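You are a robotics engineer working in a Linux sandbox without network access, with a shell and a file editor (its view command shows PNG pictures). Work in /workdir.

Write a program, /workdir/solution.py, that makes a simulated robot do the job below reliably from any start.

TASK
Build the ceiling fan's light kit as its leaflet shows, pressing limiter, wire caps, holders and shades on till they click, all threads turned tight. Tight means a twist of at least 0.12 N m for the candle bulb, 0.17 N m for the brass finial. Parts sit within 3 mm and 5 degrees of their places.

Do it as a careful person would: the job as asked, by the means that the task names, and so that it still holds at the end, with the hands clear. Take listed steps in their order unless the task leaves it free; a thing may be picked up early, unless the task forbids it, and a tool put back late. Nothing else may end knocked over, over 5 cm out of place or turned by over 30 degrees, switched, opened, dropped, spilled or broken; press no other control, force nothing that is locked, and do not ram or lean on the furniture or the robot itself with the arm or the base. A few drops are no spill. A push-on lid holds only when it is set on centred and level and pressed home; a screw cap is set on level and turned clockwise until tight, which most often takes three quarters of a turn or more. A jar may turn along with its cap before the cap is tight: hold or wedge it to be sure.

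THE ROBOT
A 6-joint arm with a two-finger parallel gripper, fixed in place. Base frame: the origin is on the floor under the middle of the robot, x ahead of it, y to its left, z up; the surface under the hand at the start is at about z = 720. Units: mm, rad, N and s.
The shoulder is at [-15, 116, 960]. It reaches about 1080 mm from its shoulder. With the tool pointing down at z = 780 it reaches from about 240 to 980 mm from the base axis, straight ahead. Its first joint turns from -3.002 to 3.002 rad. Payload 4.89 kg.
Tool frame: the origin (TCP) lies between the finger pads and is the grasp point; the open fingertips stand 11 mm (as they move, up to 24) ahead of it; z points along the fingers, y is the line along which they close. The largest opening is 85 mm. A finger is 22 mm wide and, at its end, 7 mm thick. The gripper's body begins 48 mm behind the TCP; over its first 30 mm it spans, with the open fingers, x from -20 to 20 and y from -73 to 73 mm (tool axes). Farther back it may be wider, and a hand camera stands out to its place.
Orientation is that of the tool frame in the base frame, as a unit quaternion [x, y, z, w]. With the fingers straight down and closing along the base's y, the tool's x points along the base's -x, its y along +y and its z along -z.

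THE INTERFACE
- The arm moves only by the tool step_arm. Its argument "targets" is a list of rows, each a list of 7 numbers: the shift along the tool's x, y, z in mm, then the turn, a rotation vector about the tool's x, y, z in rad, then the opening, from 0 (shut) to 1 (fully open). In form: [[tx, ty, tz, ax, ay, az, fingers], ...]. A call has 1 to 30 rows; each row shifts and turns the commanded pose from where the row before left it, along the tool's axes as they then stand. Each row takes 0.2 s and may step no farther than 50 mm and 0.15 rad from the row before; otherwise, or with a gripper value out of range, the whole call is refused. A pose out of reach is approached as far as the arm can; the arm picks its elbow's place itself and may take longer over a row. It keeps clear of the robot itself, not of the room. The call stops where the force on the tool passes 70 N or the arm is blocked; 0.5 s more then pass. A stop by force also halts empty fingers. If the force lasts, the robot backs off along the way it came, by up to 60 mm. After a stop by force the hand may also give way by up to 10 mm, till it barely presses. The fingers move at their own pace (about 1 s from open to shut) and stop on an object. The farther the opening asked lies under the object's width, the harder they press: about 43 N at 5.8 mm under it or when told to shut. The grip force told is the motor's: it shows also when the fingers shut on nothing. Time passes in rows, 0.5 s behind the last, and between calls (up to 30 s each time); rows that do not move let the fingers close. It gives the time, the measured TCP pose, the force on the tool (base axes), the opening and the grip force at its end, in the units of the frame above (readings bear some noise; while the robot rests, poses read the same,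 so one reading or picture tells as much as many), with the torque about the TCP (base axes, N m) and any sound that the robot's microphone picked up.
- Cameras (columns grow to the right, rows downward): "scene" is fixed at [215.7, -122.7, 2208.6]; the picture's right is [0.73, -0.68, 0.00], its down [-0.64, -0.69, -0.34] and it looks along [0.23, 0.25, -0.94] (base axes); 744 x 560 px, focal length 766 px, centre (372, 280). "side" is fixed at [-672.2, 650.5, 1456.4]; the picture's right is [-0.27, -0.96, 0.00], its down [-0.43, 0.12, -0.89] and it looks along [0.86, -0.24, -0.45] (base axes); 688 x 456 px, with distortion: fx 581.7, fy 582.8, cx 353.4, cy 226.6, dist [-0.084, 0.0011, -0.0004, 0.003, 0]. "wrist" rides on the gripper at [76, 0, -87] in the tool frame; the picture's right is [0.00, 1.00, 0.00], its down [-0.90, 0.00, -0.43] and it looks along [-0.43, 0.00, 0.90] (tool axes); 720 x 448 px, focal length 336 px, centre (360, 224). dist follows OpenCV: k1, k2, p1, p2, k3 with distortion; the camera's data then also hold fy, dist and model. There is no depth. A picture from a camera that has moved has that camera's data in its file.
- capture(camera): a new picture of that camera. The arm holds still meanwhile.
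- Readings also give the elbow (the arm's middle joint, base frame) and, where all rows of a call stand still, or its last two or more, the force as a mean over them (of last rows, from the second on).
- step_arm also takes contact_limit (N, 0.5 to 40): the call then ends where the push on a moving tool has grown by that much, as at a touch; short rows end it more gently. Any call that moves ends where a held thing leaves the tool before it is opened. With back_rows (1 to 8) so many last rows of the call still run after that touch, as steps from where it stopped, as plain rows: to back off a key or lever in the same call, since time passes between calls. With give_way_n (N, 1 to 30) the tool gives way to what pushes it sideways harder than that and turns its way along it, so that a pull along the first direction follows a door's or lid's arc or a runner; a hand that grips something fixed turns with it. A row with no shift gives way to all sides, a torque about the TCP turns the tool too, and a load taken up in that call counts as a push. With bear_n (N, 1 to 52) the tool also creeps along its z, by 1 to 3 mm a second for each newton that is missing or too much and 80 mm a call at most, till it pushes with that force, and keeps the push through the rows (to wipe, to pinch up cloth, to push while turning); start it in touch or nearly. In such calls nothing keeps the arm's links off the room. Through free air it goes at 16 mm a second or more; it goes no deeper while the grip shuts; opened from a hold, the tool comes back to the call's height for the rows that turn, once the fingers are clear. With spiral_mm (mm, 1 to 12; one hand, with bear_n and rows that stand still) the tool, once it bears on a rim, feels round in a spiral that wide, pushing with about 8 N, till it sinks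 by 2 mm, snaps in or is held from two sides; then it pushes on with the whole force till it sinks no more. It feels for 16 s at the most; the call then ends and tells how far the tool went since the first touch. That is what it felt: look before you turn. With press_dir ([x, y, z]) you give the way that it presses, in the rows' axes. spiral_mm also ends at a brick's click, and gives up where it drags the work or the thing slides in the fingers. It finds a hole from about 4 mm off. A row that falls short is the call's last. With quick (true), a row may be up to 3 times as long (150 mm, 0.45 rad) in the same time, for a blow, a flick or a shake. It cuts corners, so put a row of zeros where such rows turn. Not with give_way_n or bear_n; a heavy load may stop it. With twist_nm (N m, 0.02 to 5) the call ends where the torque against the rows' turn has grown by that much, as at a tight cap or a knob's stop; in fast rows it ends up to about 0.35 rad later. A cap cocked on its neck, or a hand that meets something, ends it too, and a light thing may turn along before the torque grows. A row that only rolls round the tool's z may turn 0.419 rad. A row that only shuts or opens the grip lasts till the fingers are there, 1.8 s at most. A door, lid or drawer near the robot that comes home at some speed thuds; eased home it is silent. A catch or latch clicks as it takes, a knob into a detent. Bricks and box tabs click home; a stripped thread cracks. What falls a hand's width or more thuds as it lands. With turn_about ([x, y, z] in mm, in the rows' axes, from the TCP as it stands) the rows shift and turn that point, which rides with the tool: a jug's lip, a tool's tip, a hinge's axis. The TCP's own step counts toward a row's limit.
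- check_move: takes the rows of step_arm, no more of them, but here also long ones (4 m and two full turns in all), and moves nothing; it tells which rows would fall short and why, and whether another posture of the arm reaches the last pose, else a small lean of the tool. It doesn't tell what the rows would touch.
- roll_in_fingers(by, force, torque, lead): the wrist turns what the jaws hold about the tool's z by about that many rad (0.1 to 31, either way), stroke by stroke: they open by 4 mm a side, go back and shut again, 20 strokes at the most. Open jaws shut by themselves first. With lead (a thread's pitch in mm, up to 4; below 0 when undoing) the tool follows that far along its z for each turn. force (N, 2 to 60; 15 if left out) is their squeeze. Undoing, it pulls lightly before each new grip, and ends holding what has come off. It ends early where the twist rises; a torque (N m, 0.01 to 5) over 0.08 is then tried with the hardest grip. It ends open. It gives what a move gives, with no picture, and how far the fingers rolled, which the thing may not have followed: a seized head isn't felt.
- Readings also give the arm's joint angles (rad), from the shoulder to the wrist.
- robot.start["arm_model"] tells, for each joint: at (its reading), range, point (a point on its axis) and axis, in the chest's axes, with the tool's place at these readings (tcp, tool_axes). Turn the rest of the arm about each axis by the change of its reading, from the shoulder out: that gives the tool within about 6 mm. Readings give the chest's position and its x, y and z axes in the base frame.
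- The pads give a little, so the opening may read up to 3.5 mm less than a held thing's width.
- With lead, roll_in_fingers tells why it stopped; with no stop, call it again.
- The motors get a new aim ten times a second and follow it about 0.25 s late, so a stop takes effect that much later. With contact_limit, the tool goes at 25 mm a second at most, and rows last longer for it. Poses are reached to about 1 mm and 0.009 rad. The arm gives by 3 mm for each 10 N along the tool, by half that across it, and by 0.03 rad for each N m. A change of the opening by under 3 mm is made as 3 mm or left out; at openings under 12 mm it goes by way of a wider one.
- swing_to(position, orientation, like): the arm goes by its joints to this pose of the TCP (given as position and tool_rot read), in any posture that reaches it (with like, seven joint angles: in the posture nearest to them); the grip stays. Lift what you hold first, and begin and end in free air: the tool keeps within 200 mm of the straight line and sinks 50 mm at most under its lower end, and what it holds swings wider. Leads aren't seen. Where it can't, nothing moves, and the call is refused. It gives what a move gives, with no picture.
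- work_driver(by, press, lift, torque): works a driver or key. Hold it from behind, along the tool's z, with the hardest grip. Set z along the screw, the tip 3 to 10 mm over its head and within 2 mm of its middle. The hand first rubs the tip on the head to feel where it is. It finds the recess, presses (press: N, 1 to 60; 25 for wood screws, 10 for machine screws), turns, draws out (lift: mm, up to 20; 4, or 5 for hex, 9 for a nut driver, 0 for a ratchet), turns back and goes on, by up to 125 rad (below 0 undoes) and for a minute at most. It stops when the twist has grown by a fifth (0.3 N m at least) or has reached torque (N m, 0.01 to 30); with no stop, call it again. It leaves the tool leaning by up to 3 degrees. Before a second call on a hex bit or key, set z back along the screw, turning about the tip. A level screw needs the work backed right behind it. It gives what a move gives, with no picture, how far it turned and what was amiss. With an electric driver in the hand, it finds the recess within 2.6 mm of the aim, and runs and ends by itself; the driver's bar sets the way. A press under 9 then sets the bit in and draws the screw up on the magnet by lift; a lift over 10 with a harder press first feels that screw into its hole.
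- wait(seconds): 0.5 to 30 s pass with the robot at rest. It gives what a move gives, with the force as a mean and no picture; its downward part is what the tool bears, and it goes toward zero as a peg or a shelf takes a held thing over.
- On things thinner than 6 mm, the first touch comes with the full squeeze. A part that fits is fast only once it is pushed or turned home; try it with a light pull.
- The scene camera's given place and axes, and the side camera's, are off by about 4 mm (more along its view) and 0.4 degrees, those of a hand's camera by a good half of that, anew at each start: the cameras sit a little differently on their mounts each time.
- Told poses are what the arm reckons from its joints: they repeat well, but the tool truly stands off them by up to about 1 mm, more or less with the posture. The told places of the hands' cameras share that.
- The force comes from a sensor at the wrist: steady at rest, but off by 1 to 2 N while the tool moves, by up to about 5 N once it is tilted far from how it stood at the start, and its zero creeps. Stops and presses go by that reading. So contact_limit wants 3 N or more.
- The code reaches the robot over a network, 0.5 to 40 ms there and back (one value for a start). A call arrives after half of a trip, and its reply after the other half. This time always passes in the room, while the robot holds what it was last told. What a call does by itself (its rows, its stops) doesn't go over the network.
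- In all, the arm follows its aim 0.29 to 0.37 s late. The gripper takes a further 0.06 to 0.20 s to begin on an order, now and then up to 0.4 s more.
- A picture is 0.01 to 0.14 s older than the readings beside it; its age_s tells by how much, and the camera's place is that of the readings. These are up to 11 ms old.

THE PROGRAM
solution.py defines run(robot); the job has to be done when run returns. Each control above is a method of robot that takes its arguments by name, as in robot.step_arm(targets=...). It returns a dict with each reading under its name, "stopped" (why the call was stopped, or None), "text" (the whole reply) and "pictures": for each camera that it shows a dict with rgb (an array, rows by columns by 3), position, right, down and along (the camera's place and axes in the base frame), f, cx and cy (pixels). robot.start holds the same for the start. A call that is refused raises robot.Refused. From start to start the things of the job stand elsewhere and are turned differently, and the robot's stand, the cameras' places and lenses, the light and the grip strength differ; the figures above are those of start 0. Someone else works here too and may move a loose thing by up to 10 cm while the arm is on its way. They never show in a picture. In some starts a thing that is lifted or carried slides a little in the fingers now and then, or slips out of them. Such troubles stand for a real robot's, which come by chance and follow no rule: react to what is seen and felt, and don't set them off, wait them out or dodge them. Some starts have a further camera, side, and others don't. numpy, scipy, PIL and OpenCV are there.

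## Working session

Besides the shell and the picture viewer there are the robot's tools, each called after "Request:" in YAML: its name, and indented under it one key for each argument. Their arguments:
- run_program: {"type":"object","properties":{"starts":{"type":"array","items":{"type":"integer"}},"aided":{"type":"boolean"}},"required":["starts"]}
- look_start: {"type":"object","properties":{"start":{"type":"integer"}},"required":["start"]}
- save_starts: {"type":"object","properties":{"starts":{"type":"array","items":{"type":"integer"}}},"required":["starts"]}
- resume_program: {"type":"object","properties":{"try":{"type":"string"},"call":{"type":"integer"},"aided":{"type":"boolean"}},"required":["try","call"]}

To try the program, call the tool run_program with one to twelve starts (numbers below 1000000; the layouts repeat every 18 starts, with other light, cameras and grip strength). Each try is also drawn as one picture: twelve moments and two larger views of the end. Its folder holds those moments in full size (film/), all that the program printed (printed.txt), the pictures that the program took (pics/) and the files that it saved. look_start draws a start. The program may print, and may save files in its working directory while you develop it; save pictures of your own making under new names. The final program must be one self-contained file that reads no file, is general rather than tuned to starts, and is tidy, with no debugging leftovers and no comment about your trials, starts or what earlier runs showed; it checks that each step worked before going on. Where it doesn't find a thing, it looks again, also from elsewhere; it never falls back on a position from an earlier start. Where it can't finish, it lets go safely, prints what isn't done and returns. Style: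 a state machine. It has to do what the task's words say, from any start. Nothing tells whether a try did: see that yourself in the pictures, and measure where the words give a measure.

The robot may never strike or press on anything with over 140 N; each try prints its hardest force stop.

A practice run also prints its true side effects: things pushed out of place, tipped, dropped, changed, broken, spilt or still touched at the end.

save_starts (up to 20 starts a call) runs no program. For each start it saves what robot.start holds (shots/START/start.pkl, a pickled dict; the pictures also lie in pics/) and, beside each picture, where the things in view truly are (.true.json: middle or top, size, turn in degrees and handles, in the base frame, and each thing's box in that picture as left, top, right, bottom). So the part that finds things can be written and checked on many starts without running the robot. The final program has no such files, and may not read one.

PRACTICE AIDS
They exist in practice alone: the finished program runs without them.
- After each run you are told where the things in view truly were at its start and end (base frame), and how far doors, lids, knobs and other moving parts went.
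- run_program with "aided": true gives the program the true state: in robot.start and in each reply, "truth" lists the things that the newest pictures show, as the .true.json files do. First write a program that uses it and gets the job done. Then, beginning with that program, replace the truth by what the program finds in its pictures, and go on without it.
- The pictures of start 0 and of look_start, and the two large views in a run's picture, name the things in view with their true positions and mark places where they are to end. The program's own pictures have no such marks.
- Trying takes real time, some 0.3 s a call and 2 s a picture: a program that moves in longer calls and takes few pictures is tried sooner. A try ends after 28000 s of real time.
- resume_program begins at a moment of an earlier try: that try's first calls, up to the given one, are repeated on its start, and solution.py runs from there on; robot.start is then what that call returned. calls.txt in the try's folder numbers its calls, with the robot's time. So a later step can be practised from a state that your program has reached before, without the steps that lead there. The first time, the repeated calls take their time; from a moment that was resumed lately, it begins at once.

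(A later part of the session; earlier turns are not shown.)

```bash
cd /workdir && sed -n 148,221p src/10_frames.py && sed -n 1,45p src/20_shapes.py && cat src/40_world.py
```

```text
    joints = np.stack([swing, lift, elbow, lift + elbow + np.pi / 2 - link, yaw, roll], -1)
    possible = (radius > NEAREST) & ((joints > JOINT_LOW) & (joints < JOINT_HIGH)).all(1)
    knee, first = UPPER_ARM * pitched(out, lift), end - SIDE_STEP * side
    balls = [knee + (first - knee) * share for share in (0.0, 0.2, 0.4, 0.55, 0.7, 0.85)]
    balls += [knee + 138 * side] + [first + side * k for k in (-20, 25, 75)]
    balls += [end + along * k for k in (-25, 10, 50)] + [centre + z * k for k in (-25, 10, 50, 85)]
    radii = np.array([65, 52, 48, 46, 46, 46, 65] + [48] * 9 + [44], float)
    return joints, possible, np.stack(balls, 1) + SHOULDER, radii


def outward(pose):
    return unit((pose[:3, 3] - SHOULDER) * (1, 1, 0))


FULL_OPENING = 85.0


def tip_ahead(opening):
    """How far the fingertips stand ahead of the TCP; they swing forward as they close."""
    return np.sqrt(57.3 ** 2 - (opening / 2 - 5.7) ** 2) - 32.9


# ------------------------------------------------------------------------------------------ arm driver

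def tool_pose(reading):
    return frame(reading["position"], Rotation.from_quat(reading["tool_rot"]).as_matrix())


class Arm:
    """Moves the tool through absolute poses and keeps track of the pose that the robot aims at."""

    def __init__(self, robot):
        self.robot = robot
        self.reading = robot.start
        self.pose = self.aim = tool_pose(robot.start)
        self.width = min(robot.start["opening"], FULL_OPENING)
        self.clicks = 0

    @property
    def opening(self):
        return self.reading["opening"]

    def take(self, reading, yielded):
        self.reading, self.pose = reading, tool_pose(reading)
        heard = reading["text"].partition("heard")[2].partition("\n")[0]
        self.clicks += heard.count("snap") + heard.count("click") - heard.count("pop")
        error = difference(self.aim, self.pose)
        error[:3] *= 1.0 if yielded or norm(error[:3]) > 1.6 else 0.25
        error[3:] *= 1.0 if norm(error[3:]) > 0.016 else 0.1
        self.aim = nudged(self.aim, error)

    def follow(self, poses, rest=0, **options):
        """Goes through the poses, one to a row. Returns why it was stopped, or None."""
        poses = list(poses)
        poses += [poses[-1] if poses else self.aim] * rest
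        for first in range(0, len(poses), 30):
            stretch = [self.aim] + poses[first:first + 30]
            steps = np.array([difference(np.eye(4), inverse(a) @ b) for a, b in zip(stretch, stretch[1:])])
            rows = [step + [self.width / FULL_OPENING] for step in steps.tolist()]
            if norm(steps[:, :3]).sum() > 25 and self.robot.check_move(targets=rows).get("would fall short"):
                raise Setback("the arm cannot follow the path")
            self.aim = stretch[-1]
            reading = self.robot.step_arm(targets=rows, **options)
            self.take(reading, bool(reading["stopped"]) or "bear_n" in options)
            if reading["stopped"]:
                return reading["stopped"]
        return None

    def go(self, pose, step=40.0, **options):
        return self.follow(between(self.aim, pose, step), **options)

    def grip(self, width):
        self.width = float(np.clip(width, 0, FULL_OPENING))
        self.follow([self.aim])


# ---------------------------------------------------------------------------------------------- shapes

class Lathe:
    """A solid of revolution round z. Its profile (r, z) runs with the material on the left."""

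    MARGIN = 40

    def __init__(self, profile, creases=()):
        self.profile = np.array(profile, float)
        self.start, self.run = self.profile[:-1], np.diff(self.profile, axis=0)
        self.normals = unit(self.run[:, ::-1] * (1, -1))
        self.creases = creases
        wide, self.low, high = self.profile[:, 0].max(), self.profile[:, 1].min(), self.profile[:, 1].max()
        self.centre, self.half = UP * (self.low + high) / 2, np.array([wide, wide, (high - self.low) / 2])
        self.radius = norm(self.half[1:])
        solid = np.zeros((int(2 * (high - self.low + 2 * self.MARGIN)), int(2 * (wide + self.MARGIN))), np.uint8)
        corners = (self.profile - (0, self.low - self.MARGIN)) * 2
        cv2.fillPoly(solid, [np.round(corners * 16).astype(np.int32)], 1, shift=4)
        self.gaps = (ndimage.distance_transform_edt(solid == 0) - ndimage.distance_transform_edt(solid)) / 2

    def edges(self, eye, spacing):
        """Points on the creases and outlines that face the eye, and their tangents."""
        points, tangents = [np.zeros((0, 3))], [np.zeros((0, 3))]
        for k, (r, z) in enumerate(self.start):
            if r > 0:
                turn = np.linspace(0, 2 * np.pi, max(8, int(2 * np.pi * r / spacing)), endpoint=False)
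                out, tangent = arm_plane(turn)
                facing = np.column_stack([out @ eye - r, np.full(len(turn), eye[2] - z)]) @ self.normals[[k - 1, k]].T > 0
                keep = facing.any(1) if k in self.creases else facing[:, 0] != facing[:, 1]
                points.append(out[keep] * r + UP * z)
                tangents.append(tangent[keep])
            (dr, dz), (nr, nz) = self.run[k], self.normals[k]
            cosine = (r - nz * (eye[2] - z) / nr) / max(norm(eye[:2]), 1e-6) if nr > 0.05 else 2
            if abs(cosine) < 1:
                count = max(1, int(np.hypot(dr, dz) / spacing))
                for side in (-1, 1):
                    out = heading(bearing(eye) + side * np.arccos(cosine))
                    line = out * dr + UP * dz
                    points.append(out * r + UP * z + np.outer((np.arange(count) + 0.5) / count, line))
                    tangents.append(np.tile(unit(line), (count, 1)))
        return np.concatenate(points), np.concatenate(tangents)

    def first_hit(self, eye, rays):


# ----------------------------------------------------------------------------------------------- world

ON_TABLE = (8, 8, 0.7, 0.008, 0.008, 0.3)
RAISED_FLOORS = (73.5, 20.0, 3.5)
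LEAST_SCORE, SURE_SCORE, MOST_LEAD, LEAST_SHARE = 0.34, 0.55, 0.2, 0.6


@dataclass(eq=False)
class Thing:
    """A thing in one of its rests, at a place on the table or on a floor so far over it. The places of parts mounted on
    it are in its frame. Its lead says how much better this rest has matched the pictures so far than any other."""
    kind: Kind
    place: np.ndarray
    rest: np.ndarray = field(default_factory=frame)
    parts: list = field(default_factory=list)
    floor: float = 0.0
    seen_from: float = np.inf
    lead: float = 0.0
    lost: bool = False

    @property
    def pose(self):
        return self.place @ self.rest

    @property
    def model(self):
        return placed(self.kind.pieces, self.rest) + [piece for part in self.parts for piece in part.pieces]

    @property
    def pieces(self):
        return placed(self.model, self.place)

    @property
    def middle(self):
        return apply(self.pose, self.kind.middle)

    @property
    def upright(self):
        return self.rest[2, 2] > 0.9

    def without(self, *parts):
        return replace(self, parts=[part for part in self.parts if part not in parts])

    def variants(self):
        """The thing at this place in all its rests and ways round."""
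        ways = [(turn, rest) for rest in self.kind.rests
                for turn in all_round(1 if self.kind.round and abs(rest[2, 2]) > 0.9 else self.kind.ways)]
        return [replace(self, place=self.place @ yawed(turn), rest=rest, lead=self.lead * (rest is self.rest))
                for turn, rest in ways]

    def nudges(self):
        """The thing knocked a little to any side; the fitter also turned along with a bulb."""
        places = [shifted(self.place, 4 * heading(turn)) for turn in all_round(6)]
        if self.kind is FITTER:
            places += [self.place @ yawed(-turn * DEG, socket) @ frame(-socket) for socket in SOCKETS for turn in (4, 8)]
        return [replace(self, place=place) for place in places]

    def exposure(self, view, screens):
        """The share of it that is neither hidden nor out of the picture."""
        return view.shows(apply(self.pose, self.kind.outline), screens).mean()

    def remoteness(self, view):
        """Grows with the error that a measurement from this view may have."""
        ray = view.eye - self.middle
        return ray @ ray / max(ray[2], 1)


class World:
    """What is known of the table and the things on it."""

    def __init__(self, table):
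        self.table = table
        self.things = []
        self.held = None

    def all(self, kind):
        return [thing for thing in self.things if thing.kind is kind]

    @property
    def fitter(self):
        return self.all(FITTER)[0]

    def screens(self, *without):
        return [piece for thing in self.things if not thing.lost and thing not in without for piece in thing.pieces]

    def missing(self, kind):
        """How many of this kind are nowhere known."""
        known = [thing for thing in self.things if not thing.lost] + [part for thing in self.things for part in thing.parts]
        return kind.count - sum(thing.kind is kind for thing in known + [self.held] * bool(self.held))

    def bears(self, place, floor):
        """Whether there is something to lie on at this place and floor."""
        tops = [piece for thing in self.things if thing.floor < floor and not thing.lost for piece in thing.pieces]
        return not floor or distances(tops, self.table.level(place, floor)[None, :3, 3], 9)[0] < 2

    def measure(self, guesses, patches, screens, thorough=False):
        """The best of these guesses at a thing, fitted to the views, or None if they bear none out."""
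        def fitted(guess):
            return fit_pose(views, guess.model, self.table.level(guess.place, guess.floor), ON_TABLE, screens), guess

        views = [patch.view for patch in patches]
        tries = [fitted(guess) for guess in guesses]
        if thorough and max(fit.score for fit, _ in tries) < SURE_SCORE:
            tries += [fitted(guess) for guess in guesses[0].nudges()]
        merits = {pair: pair[0].score + pair[1].lead + 0.03 * (pair is tries[0]) for pair in tries}
        fit, guess = best = max(tries, key=merits.get)
        rivals = [merits[pair] for pair in tries if pair[1].rest is not guess.rest]
        lead = min(merits[best] - max(rivals), MOST_LEAD) if rivals else guess.lead
        found = replace(guess, place=fit.pose, seen_from=min(map(guess.remoteness, views)), lead=lead, lost=False)
        if fit.score > LEAST_SCORE and fit.count > 12:
            share = np.mean([patch.share(found.kind.colour, found.pieces, screens) for patch in patches])
            if share > (LEAST_SHARE if fit.score < SURE_SCORE else LEAST_SHARE / 2):
                return found
        return None

    def guesses(self, kind, patches, floor):
        """Groups of guesses at things of this kind, the likeliest first. A shifted fitter stays the same way round."""
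        parts = [part for thing in self.all(kind) for part in thing.parts]
        places = likely_places(kind, Thing(kind, frame(), parts=parts).model, patches, self.table, floor)
        places = [place for place in places if self.bears(place, floor)][:max(self.missing(kind), 0) + 2]
        groups = [Thing(kind, place, parts=parts, floor=floor).variants() for place in places]
        if kind is FITTER and self.all(FITTER):
            groups = [[max(group, key=lambda guess: guess.place[:3, 0] @ self.fitter.place[:3, 0])] for group in groups]
        if kind is BULB:
            groups += [[Thing(kind, rack.place @ frame(hole), IN_RACK)] for rack in self.all(RACK) for hole in RACK_HOLES]
        return groups

    def search(self, kinds, patches, settled=(), most_views=3, floor=0.0):
        """Looks for things in what the known ones do not account for. A raised floor is the top of a known thing, so
        there only the mounted parts are left out."""
        settled = list(settled)
        for patch in patches:
            patch.free = patch.steep.copy()
            patch.account_for(self.fitter.pieces[len(FITTER.pieces):] if floor else self.screens())
        for kind in kinds:
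            if not any(patch.strange(kind.colour) for patch in patches):
                continue
            for group in self.guesses(kind, patches, floor):
                screens = self.screens()
                merit = {patch: group[0].exposure(patch.view, screens) ** 2 / group[0].remoteness(patch.view)
                         for patch in patches}
                best = sorted(patches, key=merit.get, reverse=True)[:most_views]
                best = [patch for patch in best if merit[patch] > 0.4 * merit[best[0]]]
                found = best and group[0].exposure(best[0].view, screens) > 0.55 and self.measure(group, best, screens)
                if found and self.adopt(found, settled):
                    for patch in patches:
                        patch.account_for(found.pieces)

    def search_again(self, kinds, patches):
        """Looks for what is missing; the parts with a colour of their own also on top of other things."""
        self.search([kind for kind in kinds if self.missing(kind) > 0], patches)
        for kind, floor in itertools.product((LIMITER, CAP, FINIAL), RAISED_FLOORS):
            if kind in kinds and self.missing(kind) > 0:
                self.search([kind], patches, floor=floor)

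    def adopt(self, found, settled):
        """Takes a find into the world, in the place of a lost thing if there is one. A find that is one too many casts
        doubt on itself and on those near by that are not among the settled ones."""
        def away(thing):
            return norm(thing.middle - found.middle)

        others = self.all(found.kind)
        around = self.screens(*self.all(RACK)) if found.rest is IN_RACK else self.screens()
        if any(away(thing) < 10 for thing in others if not thing.lost) \
                or distances(around, apply(found.pose, found.kind.outline), 0).min() < -4:
            return False
        lost = [thing for thing in others if thing.lost]
        if self.missing(found.kind) <= 0:
            doubted = [thing for thing in others if thing not in settled and away(thing) < 160]
            for thing in doubted + [found]:
                thing.lost = True
            self.things += [found] * bool(doubted and found.kind.grip)
            return False
        if lost:
            thing = min(lost, key=away)
            vars(thing).update(vars(found))
        else:
            thing = found
            self.things.append(thing)
        settled.append(thing)
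        return True

    def review(self, view, wanted=None):
        """Checks the things that a view shows, and follows those that were moved. The wanted one is measured anew."""
        patch, settled = Patches(view, self.table), []
        for thing in self.things:
            screens = self.screens(thing)
            if thing.lost or thing.exposure(view, screens) < (0.2 if thing is wanted else 0.7):
                continue
            if thing is not wanted and thing.remoteness(view) > 650:
                continue
            doubts = thing.variants() if thing is wanted and thing.kind.grip and thing.seen_from > 260 else []
            found = self.measure([thing] + doubts, [patch], screens, thorough=thing is wanted)
            thing.lost = not found
            if found:
                settled.append(thing)
                if thing is wanted or found.seen_from < thing.seen_from or norm(found.middle - thing.middle) > 4:
                    vars(thing).update(vars(found))
        self.search([kind for kind in SEARCH_ORDER if kind.grip or self.missing(kind)], [patch], settled)
        return patch
```

```bash
cd /workdir && cat src/50_planner.py
```

```text
# --------------------------------------------------------------------------------------------- planner

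AMPLE = 6.0
PLAY, TIGHT_PLAY = 11.0, 5.0
BITE = 9.0
LEAD_IN, LIFT = 35.0, 25.0
MOVED_BY = 100.0


@dataclass(eq=False)
class Grasp:
    """The pose of the tool in the frame of a part, and the part's width between the pads. A tight grasp makes do with
    little room. With a push, which is a step along the tool's axes, the shut fingers only push the part."""
    tool: np.ndarray
    width: float
    cost: float = 0.0
    tight: bool = False
    push: np.ndarray = None

    @property
    def opening(self):
        return self.width and self.width + (TIGHT_PLAY if self.tight else PLAY)

    def load(self, kind):
        """Points all over the part, in the tool frame."""
        return apply(inverse(self.tool), kind.outline)


def pointing_down(azimuth, lean=0.0, roll=0.0):
    """The tool with its camera towards the azimuth, leaning so that the camera rises, and rolled sideways."""
    return spin(heading(azimuth) * roll) @ axes(-UP, heading(azimuth)) @ spin(EY * lean)


def rim_grasps():
    """Pinches of a shade's wall, one finger inside and one outside."""
    for azimuth, side in itertools.product(all_round(24), (-1, 1)):
        rotation = pointing_down(azimuth - side * np.pi / 2, roll=-side * 24 * DEG)
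        tips = heading(azimuth) * 39 + UP * SHADE.grip.place
        yield Grasp(frame(tips - rotation[:, 2] * tip_ahead(SHADE.grip.width), rotation), SHADE.grip.width)


def grasp_at(thing, width, place, rotation, cost, bite=BITE, aside=0.0):
    """The grasp round this place on the part's axis, raised as far as the table asks; None if that loses the part."""
    tips = apply(thing.rest, UP * place) + rotation @ (aside, 0, bite)
    lowest = tips[2] - 11 * abs(rotation[2, 0]) - ((width + PLAY) / 2 + 7) * abs(rotation[2, 1])
    rise = max(thing.kind.grip.floor - lowest, 0)
    across, _, deep = (aside, 0, bite) + rise * rotation[2]
    if abs(rotation[2, 1]) > 0.01 and rise > bite - 3.5 or (aside or bite < BITE) and (abs(across) > 9 or deep < 2):
        return None
    tool = frame(tips + UP * rise - rotation[:, 2] * tip_ahead(width), rotation)
    return Grasp(inverse(thing.rest) @ tool, width, cost)


def final_grasps(thing):
    """Ways to take a part at which it can go to its seat."""
    grip = thing.kind.grip
    if thing.kind is SHADE:
        return list(rim_grasps())
    if thing.upright:
        return [grasp_at(thing, grip.width, grip.place, pointing_down(azimuth), 0)
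                for azimuth in all_round(24 if thing.kind.round else 2)]
    return [grasp_at(thing, grip.width, grip.place, pointing_down(np.pi, lean * DEG), rank)
            for rank, lean in enumerate(grip.leans)]


def shifting_grasps(thing, bite=BITE, aside=0.0):
    """Ways to take a part so as to put it down elsewhere."""
    grip, leans = thing.kind.grip, np.array([0, 14, -14, 27, -27, 39, 50]) * DEG
    if thing.kind is SHADE:
        return list(rim_grasps())
    if not thing.kind.round:
        widths = 2 * thing.kind.pieces[0].shape.half
        ways = [(widths[1 - k % 2], grip.place, azimuth + skew * DEG, 0, abs(skew))
                for k, azimuth in enumerate(all_round(4)) for skew in (0, 12, -12)]
    elif thing.upright:
        ways = [(grip.width, grip.place, azimuth, 0, 0) for azimuth in all_round(24)]
    else:
        ways = [(width, place, azimuth, roll * DEG, 1.5 * rank) for rank, (width, place, angle) in enumerate(grip.holds)
                for azimuth in all_round(2) + angle * DEG for roll in ([0] if angle else np.arange(-42, 43, 10.5))]
    return list(filter(None, (
        grasp_at(thing, width, place, pointing_down(azimuth, lean, roll), cost + 7 * abs(lean) + 12 * abs(roll), bite, aside)
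        for width, place, azimuth, roll, cost in ways for lean in leans)))


def tight_grasps(thing):
    """Ways to take a part that is hemmed in: also with the edges or the very tips of the pads."""
    if thing.kind is SHADE:
        return []
    return [replace(grasp, cost=(grasp.cost + abs(aside) + BITE - bite) / 3, tight=True)
            for bite in (BITE, 3.5) for aside in (0, 7, -7) for grasp in shifting_grasps(thing, bite, aside)]


def pushes(thing, step):
    """Ways to push a part by this step, which is given in the frame of its place."""
    way, outline, fingers = unit(step), skin(thing.model, thing.kind.height / 6), finger_model(0)
    middle, backs = apply(thing.rest, thing.kind.middle), np.arange(-3, 70)
    for azimuth, lean, aside, low in itertools.product(
            all_round(8), (0, 25, 45, 60), (0, 7, -7, 13, -13), (2.5, 1.3 * middle[2])):
        rotation = pointing_down(bearing(way) + azimuth, lean * DEG)
        corner = middle * (1, 1, 0) + np.cross(UP, way) * aside + UP * low
        tool = frame(corner - rotation @ (-11 * bool(lean), 0, tip_ahead(0)), rotation)
        points = apply(inverse(tool), outline + backs[:, None, None] * way)
        clear = (distances(fingers, points.reshape(-1, 3), 1) >= 1).reshape(len(backs), -1).all(1)
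        if clear.any() and not clear[0]:
            tool = inverse(thing.rest) @ shifted(tool, -way * backs[clear.argmax()])
            yield Grasp(tool, 0, lean / 30 + abs(aside) / 4 + low / 5, True, step @ rotation)


class Planner:
    """Finds poses and paths at which the hand and the arm keep clear of the things as they are now known."""

    def __init__(self, world, start, *without):
        self.world, self.table, self.start = world, world.table, start
        self.joints = solve_arm([start])[0][0]
        self.pieces = [piece for thing in world.things if thing not in without for piece in thing.without(*without).pieces]
        self.zones = [] if world.all(LEAFLET) else [(self.table.pose[:2, 3], np.inf, self.table.height + 275)]
        for thing in world.things:
            if thing.kind is not LEAFLET:
                box = np.concatenate([corners(piece) for piece in thing.pieces])
                radius = norm(box[:, :2] - thing.place[:2, 3]).max()
                self.zones.append((thing.place[:2, 3], radius + MOVED_BY, box[:, 2].max() + 15))

    def room(self, tools, opening, load=(), tight=False):
        """By how much the hand, its load and the arm keep more than their margins at these poses, up to AMPLE."""
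        tools = np.asarray(tools)
        _, possible, balls, radii = solve_arm(tools)
        if not possible.all():
            return -np.inf
        hand, margins = hand_skin(round(opening))
        grounded = np.concatenate([hand[:, 2] > tip_ahead(opening) - 25, np.ones(len(load)), np.zeros(len(radii))])
        margins = np.concatenate([margins * (0.4 if tight else 1), np.full(len(load), 4.0), radii + 12])
        body = np.concatenate([hand, np.reshape(load, (-1, 3))])
        points = np.concatenate([body @ tools[:, :3, :3].transpose(0, 2, 1) + tools[:, None, :3, 3], balls], 1)
        x, y, z = np.moveaxis(apply(inverse(self.table.pose), points), 2, 0)
        bounds = np.minimum.reduce([self.table.half[0] + 30 - np.abs(x), self.table.half[1] - y, z + 50 * grounded])
        gaps = distances(self.pieces, points.reshape(-1, 3), np.minimum(bounds, margins + AMPLE).ravel())
        return (gaps.reshape(bounds.shape) - margins).min()

    def rise_needed(self, tool, load=()):
        """How far the hand and its load must rise to pass over all things, even over one moved meanwhile."""
        points = apply(tool, np.concatenate([hand_skin(FULL_OPENING)[0][::3], np.reshape(load, (-1, 3))]))
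        heights = np.full(len(points), self.table.height + 50)
        for centre, radius, top in self.zones:
            heights[(norm(points[:, :2] - centre) < radius) & (heights < top)] = top
        return (heights - points[:, 2]).max()

    def hover(self, tool, load=()):
        """The pose over this one from which the hand can travel."""
        for pull in (0, 20, -20, 45, -45, 80):
            pose = shifted(tool, -pull * outward(tool))
            pose = shifted(pose, UP * max(self.rise_needed(pose, load) + 3, 15))
            if solve_arm([pose])[1][0]:
                break
        return pose

    def way_out(self, tool, step, load=()):
        """From the tool's pose by this step, and on up to where the hand can travel."""
        near = shifted(tool, step)
        return between(tool, near, 12) + between(near, self.hover(near, load), 25)

    def access(self, tool, grasp, kind, step=UP * LIFT):
        """The room for the hand to take or leave a part here: empty it goes along its fingers, loaded by this step."""
        room = self.room([tool], grasp.opening, (), grasp.tight)
        if room >= 0:
            room = min(room, self.room(self.way_out(tool, -tool[:3, 2] * LEAD_IN), grasp.opening, (), grasp.tight))
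        if room >= 0:
            room = min(room, self.room(self.way_out(tool, step, grasp.load(kind)), grasp.width, (), grasp.tight))
        return room

    def first_step(self, tool, grasp, kind):
        """How a part so taken gets out into the open: straight up, or first back from under something; or None."""
        load, back = grasp.load(kind), -unit(tool[:3, 2] * (1, 1, 0))
        showing = load[distances(self.pieces, apply(tool, load), 0) > -1.5]
        for step in (UP * LIFT, back * 30 + UP * 5, back * 60 + UP * 5):
            points = np.concatenate([apply(pose, showing) for pose in self.way_out(tool, step, load)])
            if distances(self.pieces, points, 0).min() >= -1.5:
                return step
        return None

    def room_to_take(self, tool, grasp, kind):
        """The room for the hand to take a part at this pose, or to push it."""
        if self.room([tool], grasp.opening, (), grasp.tight) < -2:
            return -np.inf
        step = self.first_step(tool, grasp, kind) if grasp.push is None else tool[:3, :3] @ grasp.push
        return -np.inf if step is None else self.access(tool, grasp, kind, step)

    def effort(self, tools):
        """How awkward each pose is for the arm: far from its present joint angles or near to their limits."""
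        joints, possible, _, _ = solve_arm(tools)
        slack = np.minimum(joints - JOINT_LOW, JOINT_HIGH - joints)
        effort = 0.4 * np.abs(joints - self.joints)[:, 3:].sum(1) + 8 * np.maximum(0.3 - slack, 0).sum(1)
        return np.where(possible, effort, np.inf)

    @staticmethod
    def ranked(costs, room_of, most=1, least_room=0.0):
        """The indices of those options that have room, the best first; room is looked at only as far as needed."""
        merits = {}
        for index in np.argsort(costs, kind="stable"):
            if costs[index] == np.inf or sum(merit >= AMPLE - costs[index] for merit in merits.values()) >= most:
                break
            room = room_of(index)
            if room >= least_room:
                merits[index] = room - costs[index]
        return sorted(merits, key=merits.get, reverse=True)[:most]

    def pick_pose(self, thing, grasp):
        return self.table.level(thing.place, thing.floor) @ thing.rest @ grasp.tool

    def picks(self, thing, options, most, least_room=0.0):
        """The best of these grasps at which the thing can be taken."""
        tools = [self.pick_pose(thing, grasp) for grasp in options]
        costs = self.effort(tools) + [grasp.cost for grasp in options]
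        best = self.ranked(costs, lambda k: self.room_to_take(tools[k], options[k], thing.kind), most, least_room)
        return [options[k] for k in best]

    def seating(self, kind, grasp, place):
        """The best pose, in the fitter's frame, in which a part so grasped can come to rest on its seat, or None.
        The camera is to face the hub."""
        fitter = self.world.fitter.place
        poses = [yawed(turn, place + UP * kind.mount.rest) for turn in all_round(24 if kind.round else 2)]
        tools = np.array([fitter @ pose @ grasp.tool for pose in poses])
        costs = self.effort(tools) - 1.5 * tools[:, :3, 0] @ unit(fitter[:3, :3] @ place)
        best = self.ranked(costs, lambda k: self.access(tools[k], grasp, kind, UP * kind.mount.clear))
        return poses[best[0]] if best else None

    def direct(self, thing, place, least_room):
        """A grasp at which the thing can go straight to its seat, or None."""
        return next((grasp for grasp in self.picks(thing, final_grasps(thing), 4, least_room)
                     if self.seating(thing.kind, grasp, place) is not None), None)

    def free_places(self, point, distance):
        """Places on the table with room all round, within easy reach and about so far from this point."""
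        spots = self.table.grid(30).reshape(-1, 3)
        reach = norm(spots[:, :2] - SHOULDER[:2])
        spots = spots[(self.table.inset(spots) > 65) & (reach > 400) & (reach < 850)]
        gaps = np.min([distances(self.pieces, spots + UP * z, 110) for z in (10, 60, 100)], 0)
        merits = np.where(gaps > 50, gaps - 0.12 * np.abs(norm(spots - point) - distance), -np.inf)
        for _ in range(16):
            spot = spots[merits.argmax()]
            if merits.max() > -np.inf:
                yield spot
            merits[norm(spots - spot) < 55] = -np.inf

    def parking(self, thing, grasp, handy):
        """The thing at a place where it can be put down at this grasp, or None. A handy place is one from which it
        can be taken to its seat; any other is to be well away from where it is."""
        def room_for(trial):
            room = self.access(trial.pose @ grasp.tool, grasp, thing.kind)
            if distances(self.pieces, apply(trial.pose, thing.kind.outline), 20).min() < 19:
                return -np.inf
            return room if room < 0 or not handy or self.picks(trial, final_grasps(trial)[:2], 1, 4) else -np.inf

        for spot in self.free_places(thing.middle, 0 if handy else 350):
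            trials = [Thing(thing.kind, yawed(turn, spot), thing.rest) for turn in all_round(16)]
            costs = self.effort([trial.pose @ grasp.tool for trial in trials])
            best = self.ranked(costs, lambda k: room_for(trials[k]), least_room=3)
            if best:
                return trials[best[0]]
        return None

    def shifting(self, thing, handy, options=shifting_grasps):
        """A grasp at which the thing can go to a better place, or None."""
        return next((grasp for grasp in self.picks(thing, options(thing), 3)
                     if self.parking(thing, replace(grasp, tight=False), handy)), None)

    def pushing(self, thing):
        """A way to push the thing out to where it has more room, if possible not off its floor; or None."""
        def openness(step):
            way = np.concatenate([outline + step * share for share in np.linspace(0.2, 1, 7)])
            if distances(self.pieces, way, 0).min() < -0.5 or self.table.inset(way).min() < 15:
                return -np.inf
            return distances(self.pieces, thing.middle + step + np.outer((10, 35, 60), UP), 60).mean()

        outline = skin(thing.pieces, thing.kind.height / 6) + UP * 2.5
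        steps = [heading(turn) * length for turn in all_round(16) for length in (10, 22, 45)]
        steps = [step for step in steps if openness(step) > openness(np.zeros(3)) + 3]
        steps.sort(key=lambda step: (not self.world.bears(shifted(thing.place, 1.2 * step), thing.floor), -openness(step)))
        return next((grasp for step in steps
                     for grasp in self.picks(thing, list(pushes(thing, step @ thing.place[:3, :3])), 1)), None)

    def from_above(self, point, opening, closed, spare=0.0):
        """The best upright pose with the fingertips at this point once they have closed, and this much of the
        wrist's roll to spare either way."""
        tools = [frame(point + UP * tip_ahead(closed), pointing_down(azimuth)) for azimuth in all_round(24)]
        rolls = solve_arm(tools)[0][:, 5]
        facing = np.array(tools)[:, :3, 0] @ unit((point - self.world.fitter.place[:3, 3]) * (1, 1, 0))
        costs = np.where(np.abs(rolls) < JOINT_HIGH[5] - spare, self.effort(tools) - facing, np.inf)
        room_of = functools.cache(lambda k: self.room([tools[k]] + self.way_out(tools[k], UP * LIFT), opening))
        best = self.ranked(costs, room_of) or self.ranked(costs, room_of, least_room=-2.5)
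        if not best:
            raise Setback("there is no room for the hand")
        return tools[best[0]]

    def lookout(self, target, distance, angles, mount, load):
        """The first free pose from which the camera sees the target at one of these angles (tilt, azimuth)."""
        for tilt, azimuth in angles:
            ray = -UP * np.cos(tilt) - heading(azimuth) * np.sin(tilt)
            camera = frame(target - ray * distance, axes(ray, np.cross(heading(azimuth), UP)) @ spin(-EX * 12 * DEG))
            tool = camera @ inverse(mount)
            if self.rise_needed(tool, load) < 0 and self.room([tool], FULL_OPENING, load) >= AMPLE - 0.1:
                return tool
        return None

    def path(self, goal, opening, load=()):
        """Poses from the start to the goal: evenly in the joints, and lifted over all that is in the way; or None."""
        change = solve_arm([goal])[0][0] - self.joints
        count = int(max(np.abs(change).max() / 0.08, norm(difference(self.start, goal)[:3]) / 25)) + 2
        shares = np.arange(1, count + 1) / count
        arc = [tool_at(self.joints + change * share) for share in shares]
        bump = np.minimum(np.minimum(shares, 1 - shares) * 4, 1)
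        for lift, pull in ((0, 0), (0, 60), (0, -60), (60, 30), (60, 120), (60, -120), (140, 80), (140, 200), (230, 200)):
            poses = [shifted(pose, (UP * lift - outward(pose) * pull) * share) for pose, share in zip(arc, bump)]
            rises = ndimage.maximum_filter1d([max(self.rise_needed(pose, load), 0) for pose in poses], 5)
            poses = [shifted(pose, (UP - outward(pose) * np.sign(pull) / 2) * rise)
                     for pose, rise in zip([self.start] + poses, [rises[0], *rises])]
            keys = [self.start] + poses + [goal]
            poses = [pose for a, b in zip(keys, keys[1:]) if norm(difference(a, b)) > 1e-3 for pose in between(a, b, 35)]
            if self.room(poses[1:] or [goal], opening, load) >= 0:
                return poses
        return None


def next_move(world, start, kind, place):
    """What to take next so that a part of this kind gets to this place on the fitter: the thing, the grasp, and where
    it goes ("seat", a "handy" place, or "aside" as it is in the way)."""
    parts = sorted((thing for thing in world.all(kind) if not thing.lost),
                   key=lambda thing: norm(thing.middle - world.fitter.middle))
    for strict, goal in itertools.product((True, False), ("seat", "handy")):
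        for part in parts:
            planner = Planner(world, start, part)
            grasp = planner.direct(part, place, 2.5 * strict) if goal == "seat" else planner.shifting(part, strict)
            if grasp:
                return part, grasp, goal
    for part in parts:
        others = [thing for thing in world.things if thing.kind.grip and thing is not part and not thing.lost]
        others = sorted(others, key=lambda thing: norm(thing.middle - part.middle))[:4]
        for count in range(1, len(others) + 1):
            if Planner(world, start, part, *others[:count]).shifting(part, False):
                for other in reversed(others[:count]):
                    grasp = Planner(world, start, other).shifting(other, False)
                    if grasp:
                        return other, grasp, "aside"
    for part in parts:
        planner = Planner(world, start, part)
        grasp = planner.shifting(part, False, tight_grasps) or planner.pushing(part)
        if grasp:
            return part, grasp, "handy"
    raise Setback(f"no {kind.name} can be taken")
```

```bash
cd /workdir && cat src/60_operator.py
```

```text
# -------------------------------------------------------------------------------------------- operator

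GRIPPED = (0.3, 0.3, 0.3, 0.008, 0.005, 0.015)
SLID = (0.3, 0.5, 3, 0.03, 0.005, 0.015)
SWUNG = (1, 0.3, 3, 0.01, 0.04, 0.03)
PINCHED = (3, 1.5, 3, 0.06, 0.08, 0.05)
ON_SEAT = (0.5, 0.5, 2, 0.03, 0.03, 0.1)
PRESS_FORCES = (24, 32, 39, 45, 50)
SEAT_SEARCH = ((0, 0), (2.6, 0), (-2.6, 0), (5.2, 0), (-5.2, 0), (0, 1.8), (0, -1.8))


class Operator:
    """Looks, moves, and handles parts; every move is checked, and raises a Setback if it did not work."""

    def __init__(self, robot):
        self.robot, self.arm, self.calibration = robot, Arm(robot), Calibration()
        self.calibration.note(self.arm.pose, robot.start["pictures"]["wrist"])
        self.world = World(Table(View(robot.start["pictures"]["scene"])))
        self.grasp = self.taken = self.dropped = None

    def planner(self, *without):
        return Planner(self.world, self.arm.aim, *without)

    @property
    def load(self):
        return self.grasp.load(self.world.held.kind) if self.world.held else ()

    # ---- looking

    def picture(self):
        picture = self.robot.capture(camera="wrist")["pictures"]["wrist"]
        self.calibration.note(self.arm.pose, picture)
        view = View(picture, self.calibration, self.arm.opening)
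        if self.world.held:
            self.measure_grasp(view)
            view.hand += placed(self.world.held.kind.pieces, view.tool @ inverse(self.grasp.tool))
        return view

    def look(self, wanted=None):
        return self.world.review(self.picture(), wanted)

    def look_at_fitter(self):
        patch = self.look(self.world.fitter)
        if self.world.fitter.lost:
            raise Setback("the fitter is not where it was")
        return patch

    def measure_grasp(self, view):
        """Finds how the part sits between the fingers: as it was taken, unless the picture shows that it has slid.
        The camera cannot tell whether a part that it sees from the side has swung."""
        part, tool = self.world.held, view.tool
        pieces = placed(part.kind.pieces, inverse(self.taken.tool))
        down = unit(-tool[2, :3] * (1, 0, 1))
        along = tool[:3, :3] @ axes(down, np.cross(EY, down))
        pads = placed(finger_model(self.arm.opening - 2.5), tool)
        firm, loose = (PINCHED, PINCHED) if part.kind is SHADE else (GRIPPED, SWUNG if part.upright else SLID)
        still = fit_pose([view], pieces, tool, firm, pads, (3, 2, 1.5, 1.5), along)
        starts = [tool @ frame(down * slide, spin(EY * swing))
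                  for slide in (0, 4, 8) for swing in ((0, -0.15, 0.15) if part.upright else (0,))]
        slid = max((fit_pose([view], pieces, start, loose, pads, along=along) for start in starts), key=score_of)
        points = self.taken.load(part.kind)
        pixels = norm(view.project(apply(slid.pose, points)) - view.project(apply(tool, points))).mean()
        best = slid if slid.score > max(still.score + 0.15, 0.45) and slid.count > 20 and pixels > 4 else still
        if best.score > LEAST_SCORE:
            self.grasp = Grasp(self.taken.tool @ inverse(best.pose) @ tool, self.taken.width)
        if best is slid:
            self.taken = self.grasp

    def go_to_look(self, target, distance, angles):
        """Takes the camera to where it sees the target; tells whether it can get to such a place."""
        tool = self.planner().lookout(target, distance, angles, self.calibration.mount, self.load)
        return tool is not None and self.try_travel(tool)

    # ---- moving

    def move(self, poses, rest=0, **options):
        """Follows the poses, and tells whether they were cut short by a touch."""
        stopped = self.arm.follow(poses, rest, **options)
        if self.world.held:
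            if stopped:
                self.arm.follow([], rest=3)
            if self.arm.opening < max(self.grasp.width - 6, self.grasp.width / 3):
                self.give_up_load()
                raise Setback("the part slipped out of the fingers")
        return bool(stopped)

    def give_up_load(self):
        part = self.dropped = self.world.held
        self.world.held = None
        part.place, part.floor, part.lost = self.world.table.level(self.arm.pose), 0.0, True
        self.world.things.append(part)

    def run_through(self, poses, rest=1):
        def astray():
            return norm(difference(self.arm.pose, poses[-1])[:3]) > 4

        stopped = poses and self.move(poses, rest)
        if poses and not stopped and astray():
            stopped = self.move(between(self.arm.aim, poses[-1], 10), rest=3)
        if poses and (stopped or astray()):
            raise Setback("the arm did not get where it was sent")

    def try_travel(self, goal):
        """Goes to the goal over all that is in the way; tells whether there is a path to it."""
        if not self.world.held:
            self.arm.width = FULL_OPENING
        path = self.planner().path(goal, self.grasp.width if self.world.held else FULL_OPENING, self.load)
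        self.run_through(path)
        return path is not None

    def travel(self, goal):
        if not self.try_travel(goal):
            raise Setback("no free path was found")

    def creep(self, goal):
        """Goes straight to the goal, feeling for anything in the way."""
        if self.move(between(self.arm.aim, goal, 10, 0.05), rest=1, contact_limit=6):
            raise Setback("something is in the way of the hand")

    def feel(self, goal, step=1.5):
        """Goes slowly towards the goal until it touches. Returns how far short of it the tool stays."""
        way = unit(goal[:3, 3] - self.arm.aim[:3, 3])
        slow = shifted(goal, -way * min(14, norm(difference(self.arm.aim, goal)[:3])))
        self.move(between(self.arm.aim, slow, 3) + between(slow, goal, step), contact_limit=4)
        return way @ (goal[:3, 3] - self.arm.pose[:3, 3])

    def leave(self, step):
        """Goes by this step, and on up to where the hand can travel."""
        poses = self.planner().way_out(self.arm.aim, step, self.load)
        if self.move(poses, rest=1):
            self.run_through(self.planner().way_out(self.arm.aim, step / 4, self.load))

    def bear_down(self, force):
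        """Pushes down with this force. Returns the pose that the tool comes to."""
        down = -self.arm.pose[2, :3]
        self.move([], rest=5, bear_n=force, press_dir=[float(value) for value in down])
        self.arm.aim = shifted(self.arm.pose, -UP * force * (0.15 + 0.15 * down[2] ** 2))
        return self.arm.pose

    def ease_off(self):
        """Stays where the tool is, but without pushing."""
        self.move(between(self.arm.aim, self.arm.pose, 5))

    # ---- handling

    def close_in(self, part, grasp):
        """Goes from just before the grasp to the grasp. Returns the pose that it aimed at."""
        tool = self.planner().pick_pose(part, grasp)
        self.arm.go(shifted(tool, -tool[:3, 2] * LEAD_IN))
        if self.feel(tool, step=2.5) > 3.5:
            raise Setback(f"the fingers met something over the {part.kind.name}")
        if self.arm.reading["stopped"]:
            self.arm.go(shifted(self.arm.aim, UP * 1.2))
        return tool

    def push_out(self, part, grasp):
        step = self.close_in(part, grasp)[:3, :3] @ grasp.push
        self.feel(shifted(self.arm.aim, step))
        part.place, part.lost = shifted(part.place, step), True
        self.leave(UP * LIFT)

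    def take(self, part, grasp):
        """Grips the part and lifts it."""
        tool = self.close_in(part, grasp)
        self.arm.grip(0)
        if not max(grasp.width - 4.5, grasp.width / 2) < self.arm.opening < grasp.width + 3:
            self.arm.grip(grasp.opening)
            raise Setback(f"the fingers did not close on the {part.kind.name}")
        miss = difference(np.eye(4), inverse(tool) @ self.arm.pose) * (1, 0, 1, 0, 1, 0)
        self.grasp = self.taken = Grasp(grasp.tool @ nudged(np.eye(4), miss), grasp.width)
        self.world.things.remove(part)
        self.world.held = part
        step = self.planner().first_step(tool, grasp, part.kind)
        self.leave(UP * LIFT if step is None else step)

    def sink(self, at_rest, mount):
        """Lowers the part until it is borne. Returns how far over this pose the tool then is."""
        for _ in range(3):
            height = self.feel(shifted(at_rest, -UP * 7)) - 7
            if not mount.binds <= height < mount.entry - mount.rest + 4:
                break
            sunk = height - (self.bear_down(11)[2, 3] - at_rest[2, 3])
            self.ease_off()
            if sunk < 2.5:
                return height - sunk
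        return height

    def lower(self, at_rest, mount):
        """Lowers the part into its seat, to this pose of the tool. Where it meets the rim, it is lifted and tried a
        little to the side. Tells whether it went in."""
        across, depth = at_rest[:3, 1], mount.entry - mount.rest
        for x, y in (shift for shift in SEAT_SEARCH if norm(shift) < mount.feels):
            goal = shifted(at_rest, np.cross(across, UP) * x + across * y)
            if x or y:
                self.run_through([shifted(self.arm.aim, UP * 4), shifted(goal, UP * (depth + 4))])
            height = self.sink(goal, mount)
            if height < mount.binds:
                return height > -5
            if abs(height - depth) > 4:
                break
        return False

    def release(self):
        self.world.held = None
        self.arm.grip(self.grasp.opening)
        self.leave(-self.arm.aim[:3, 2] * LEAD_IN)

    def press(self, clicks, lowest):
        """Pushes down harder and harder until there have been more than so many clicks, but not on below this height
        of the tool. Tells whether there were."""
        for force in PRESS_FORCES:
            if self.arm.clicks <= clicks and self.arm.pose[2, 3] > lowest:
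                self.bear_down(force)
        self.ease_off()
        return self.arm.clicks > clicks

    def run_in(self, thread, turns):
        """Screws the part between the fingers on until it bears, and tells whether it did within so many turns."""
        left, rolled = 2 * np.pi * turns, np.inf
        while min(left, rolled) > 0.5:
            reading = self.robot.roll_in_fingers(by=min(left, 4 * np.pi), force=15, torque=0.08, lead=thread.pitch)
            self.arm.take(reading, True)
            self.arm.width = self.arm.opening
            if "twist" in (reading["stopped"] or ""):
                return True
            rolled = abs(reading["fingers rolled"])
            left -= rolled
        return False

    def tighten(self, thread):
        """Turns on in small steps until the twist is well over what is asked, and tells whether it got there. The hand
        bears down meanwhile, so that the fitter does not turn along."""
        zero, twists = self.robot.wait(seconds=0.5)["wrist_torque"][2], [0.0]
        self.arm.grip(0)
        self.bear_down(15)
        for _ in range(22):
            self.move([self.arm.aim @ yawed(0.03)])
            twists.append((self.arm.reading["wrist_torque"][2] - zero) / thread.torque)
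            if min(twists[-2:]) > 1.45 or min(twists[-5:]) > 1.25 or sum(twist > 1 for twist in twists) > 11:
                break
        self.ease_off()
        return sorted(twists)[-2] > 1.15
```

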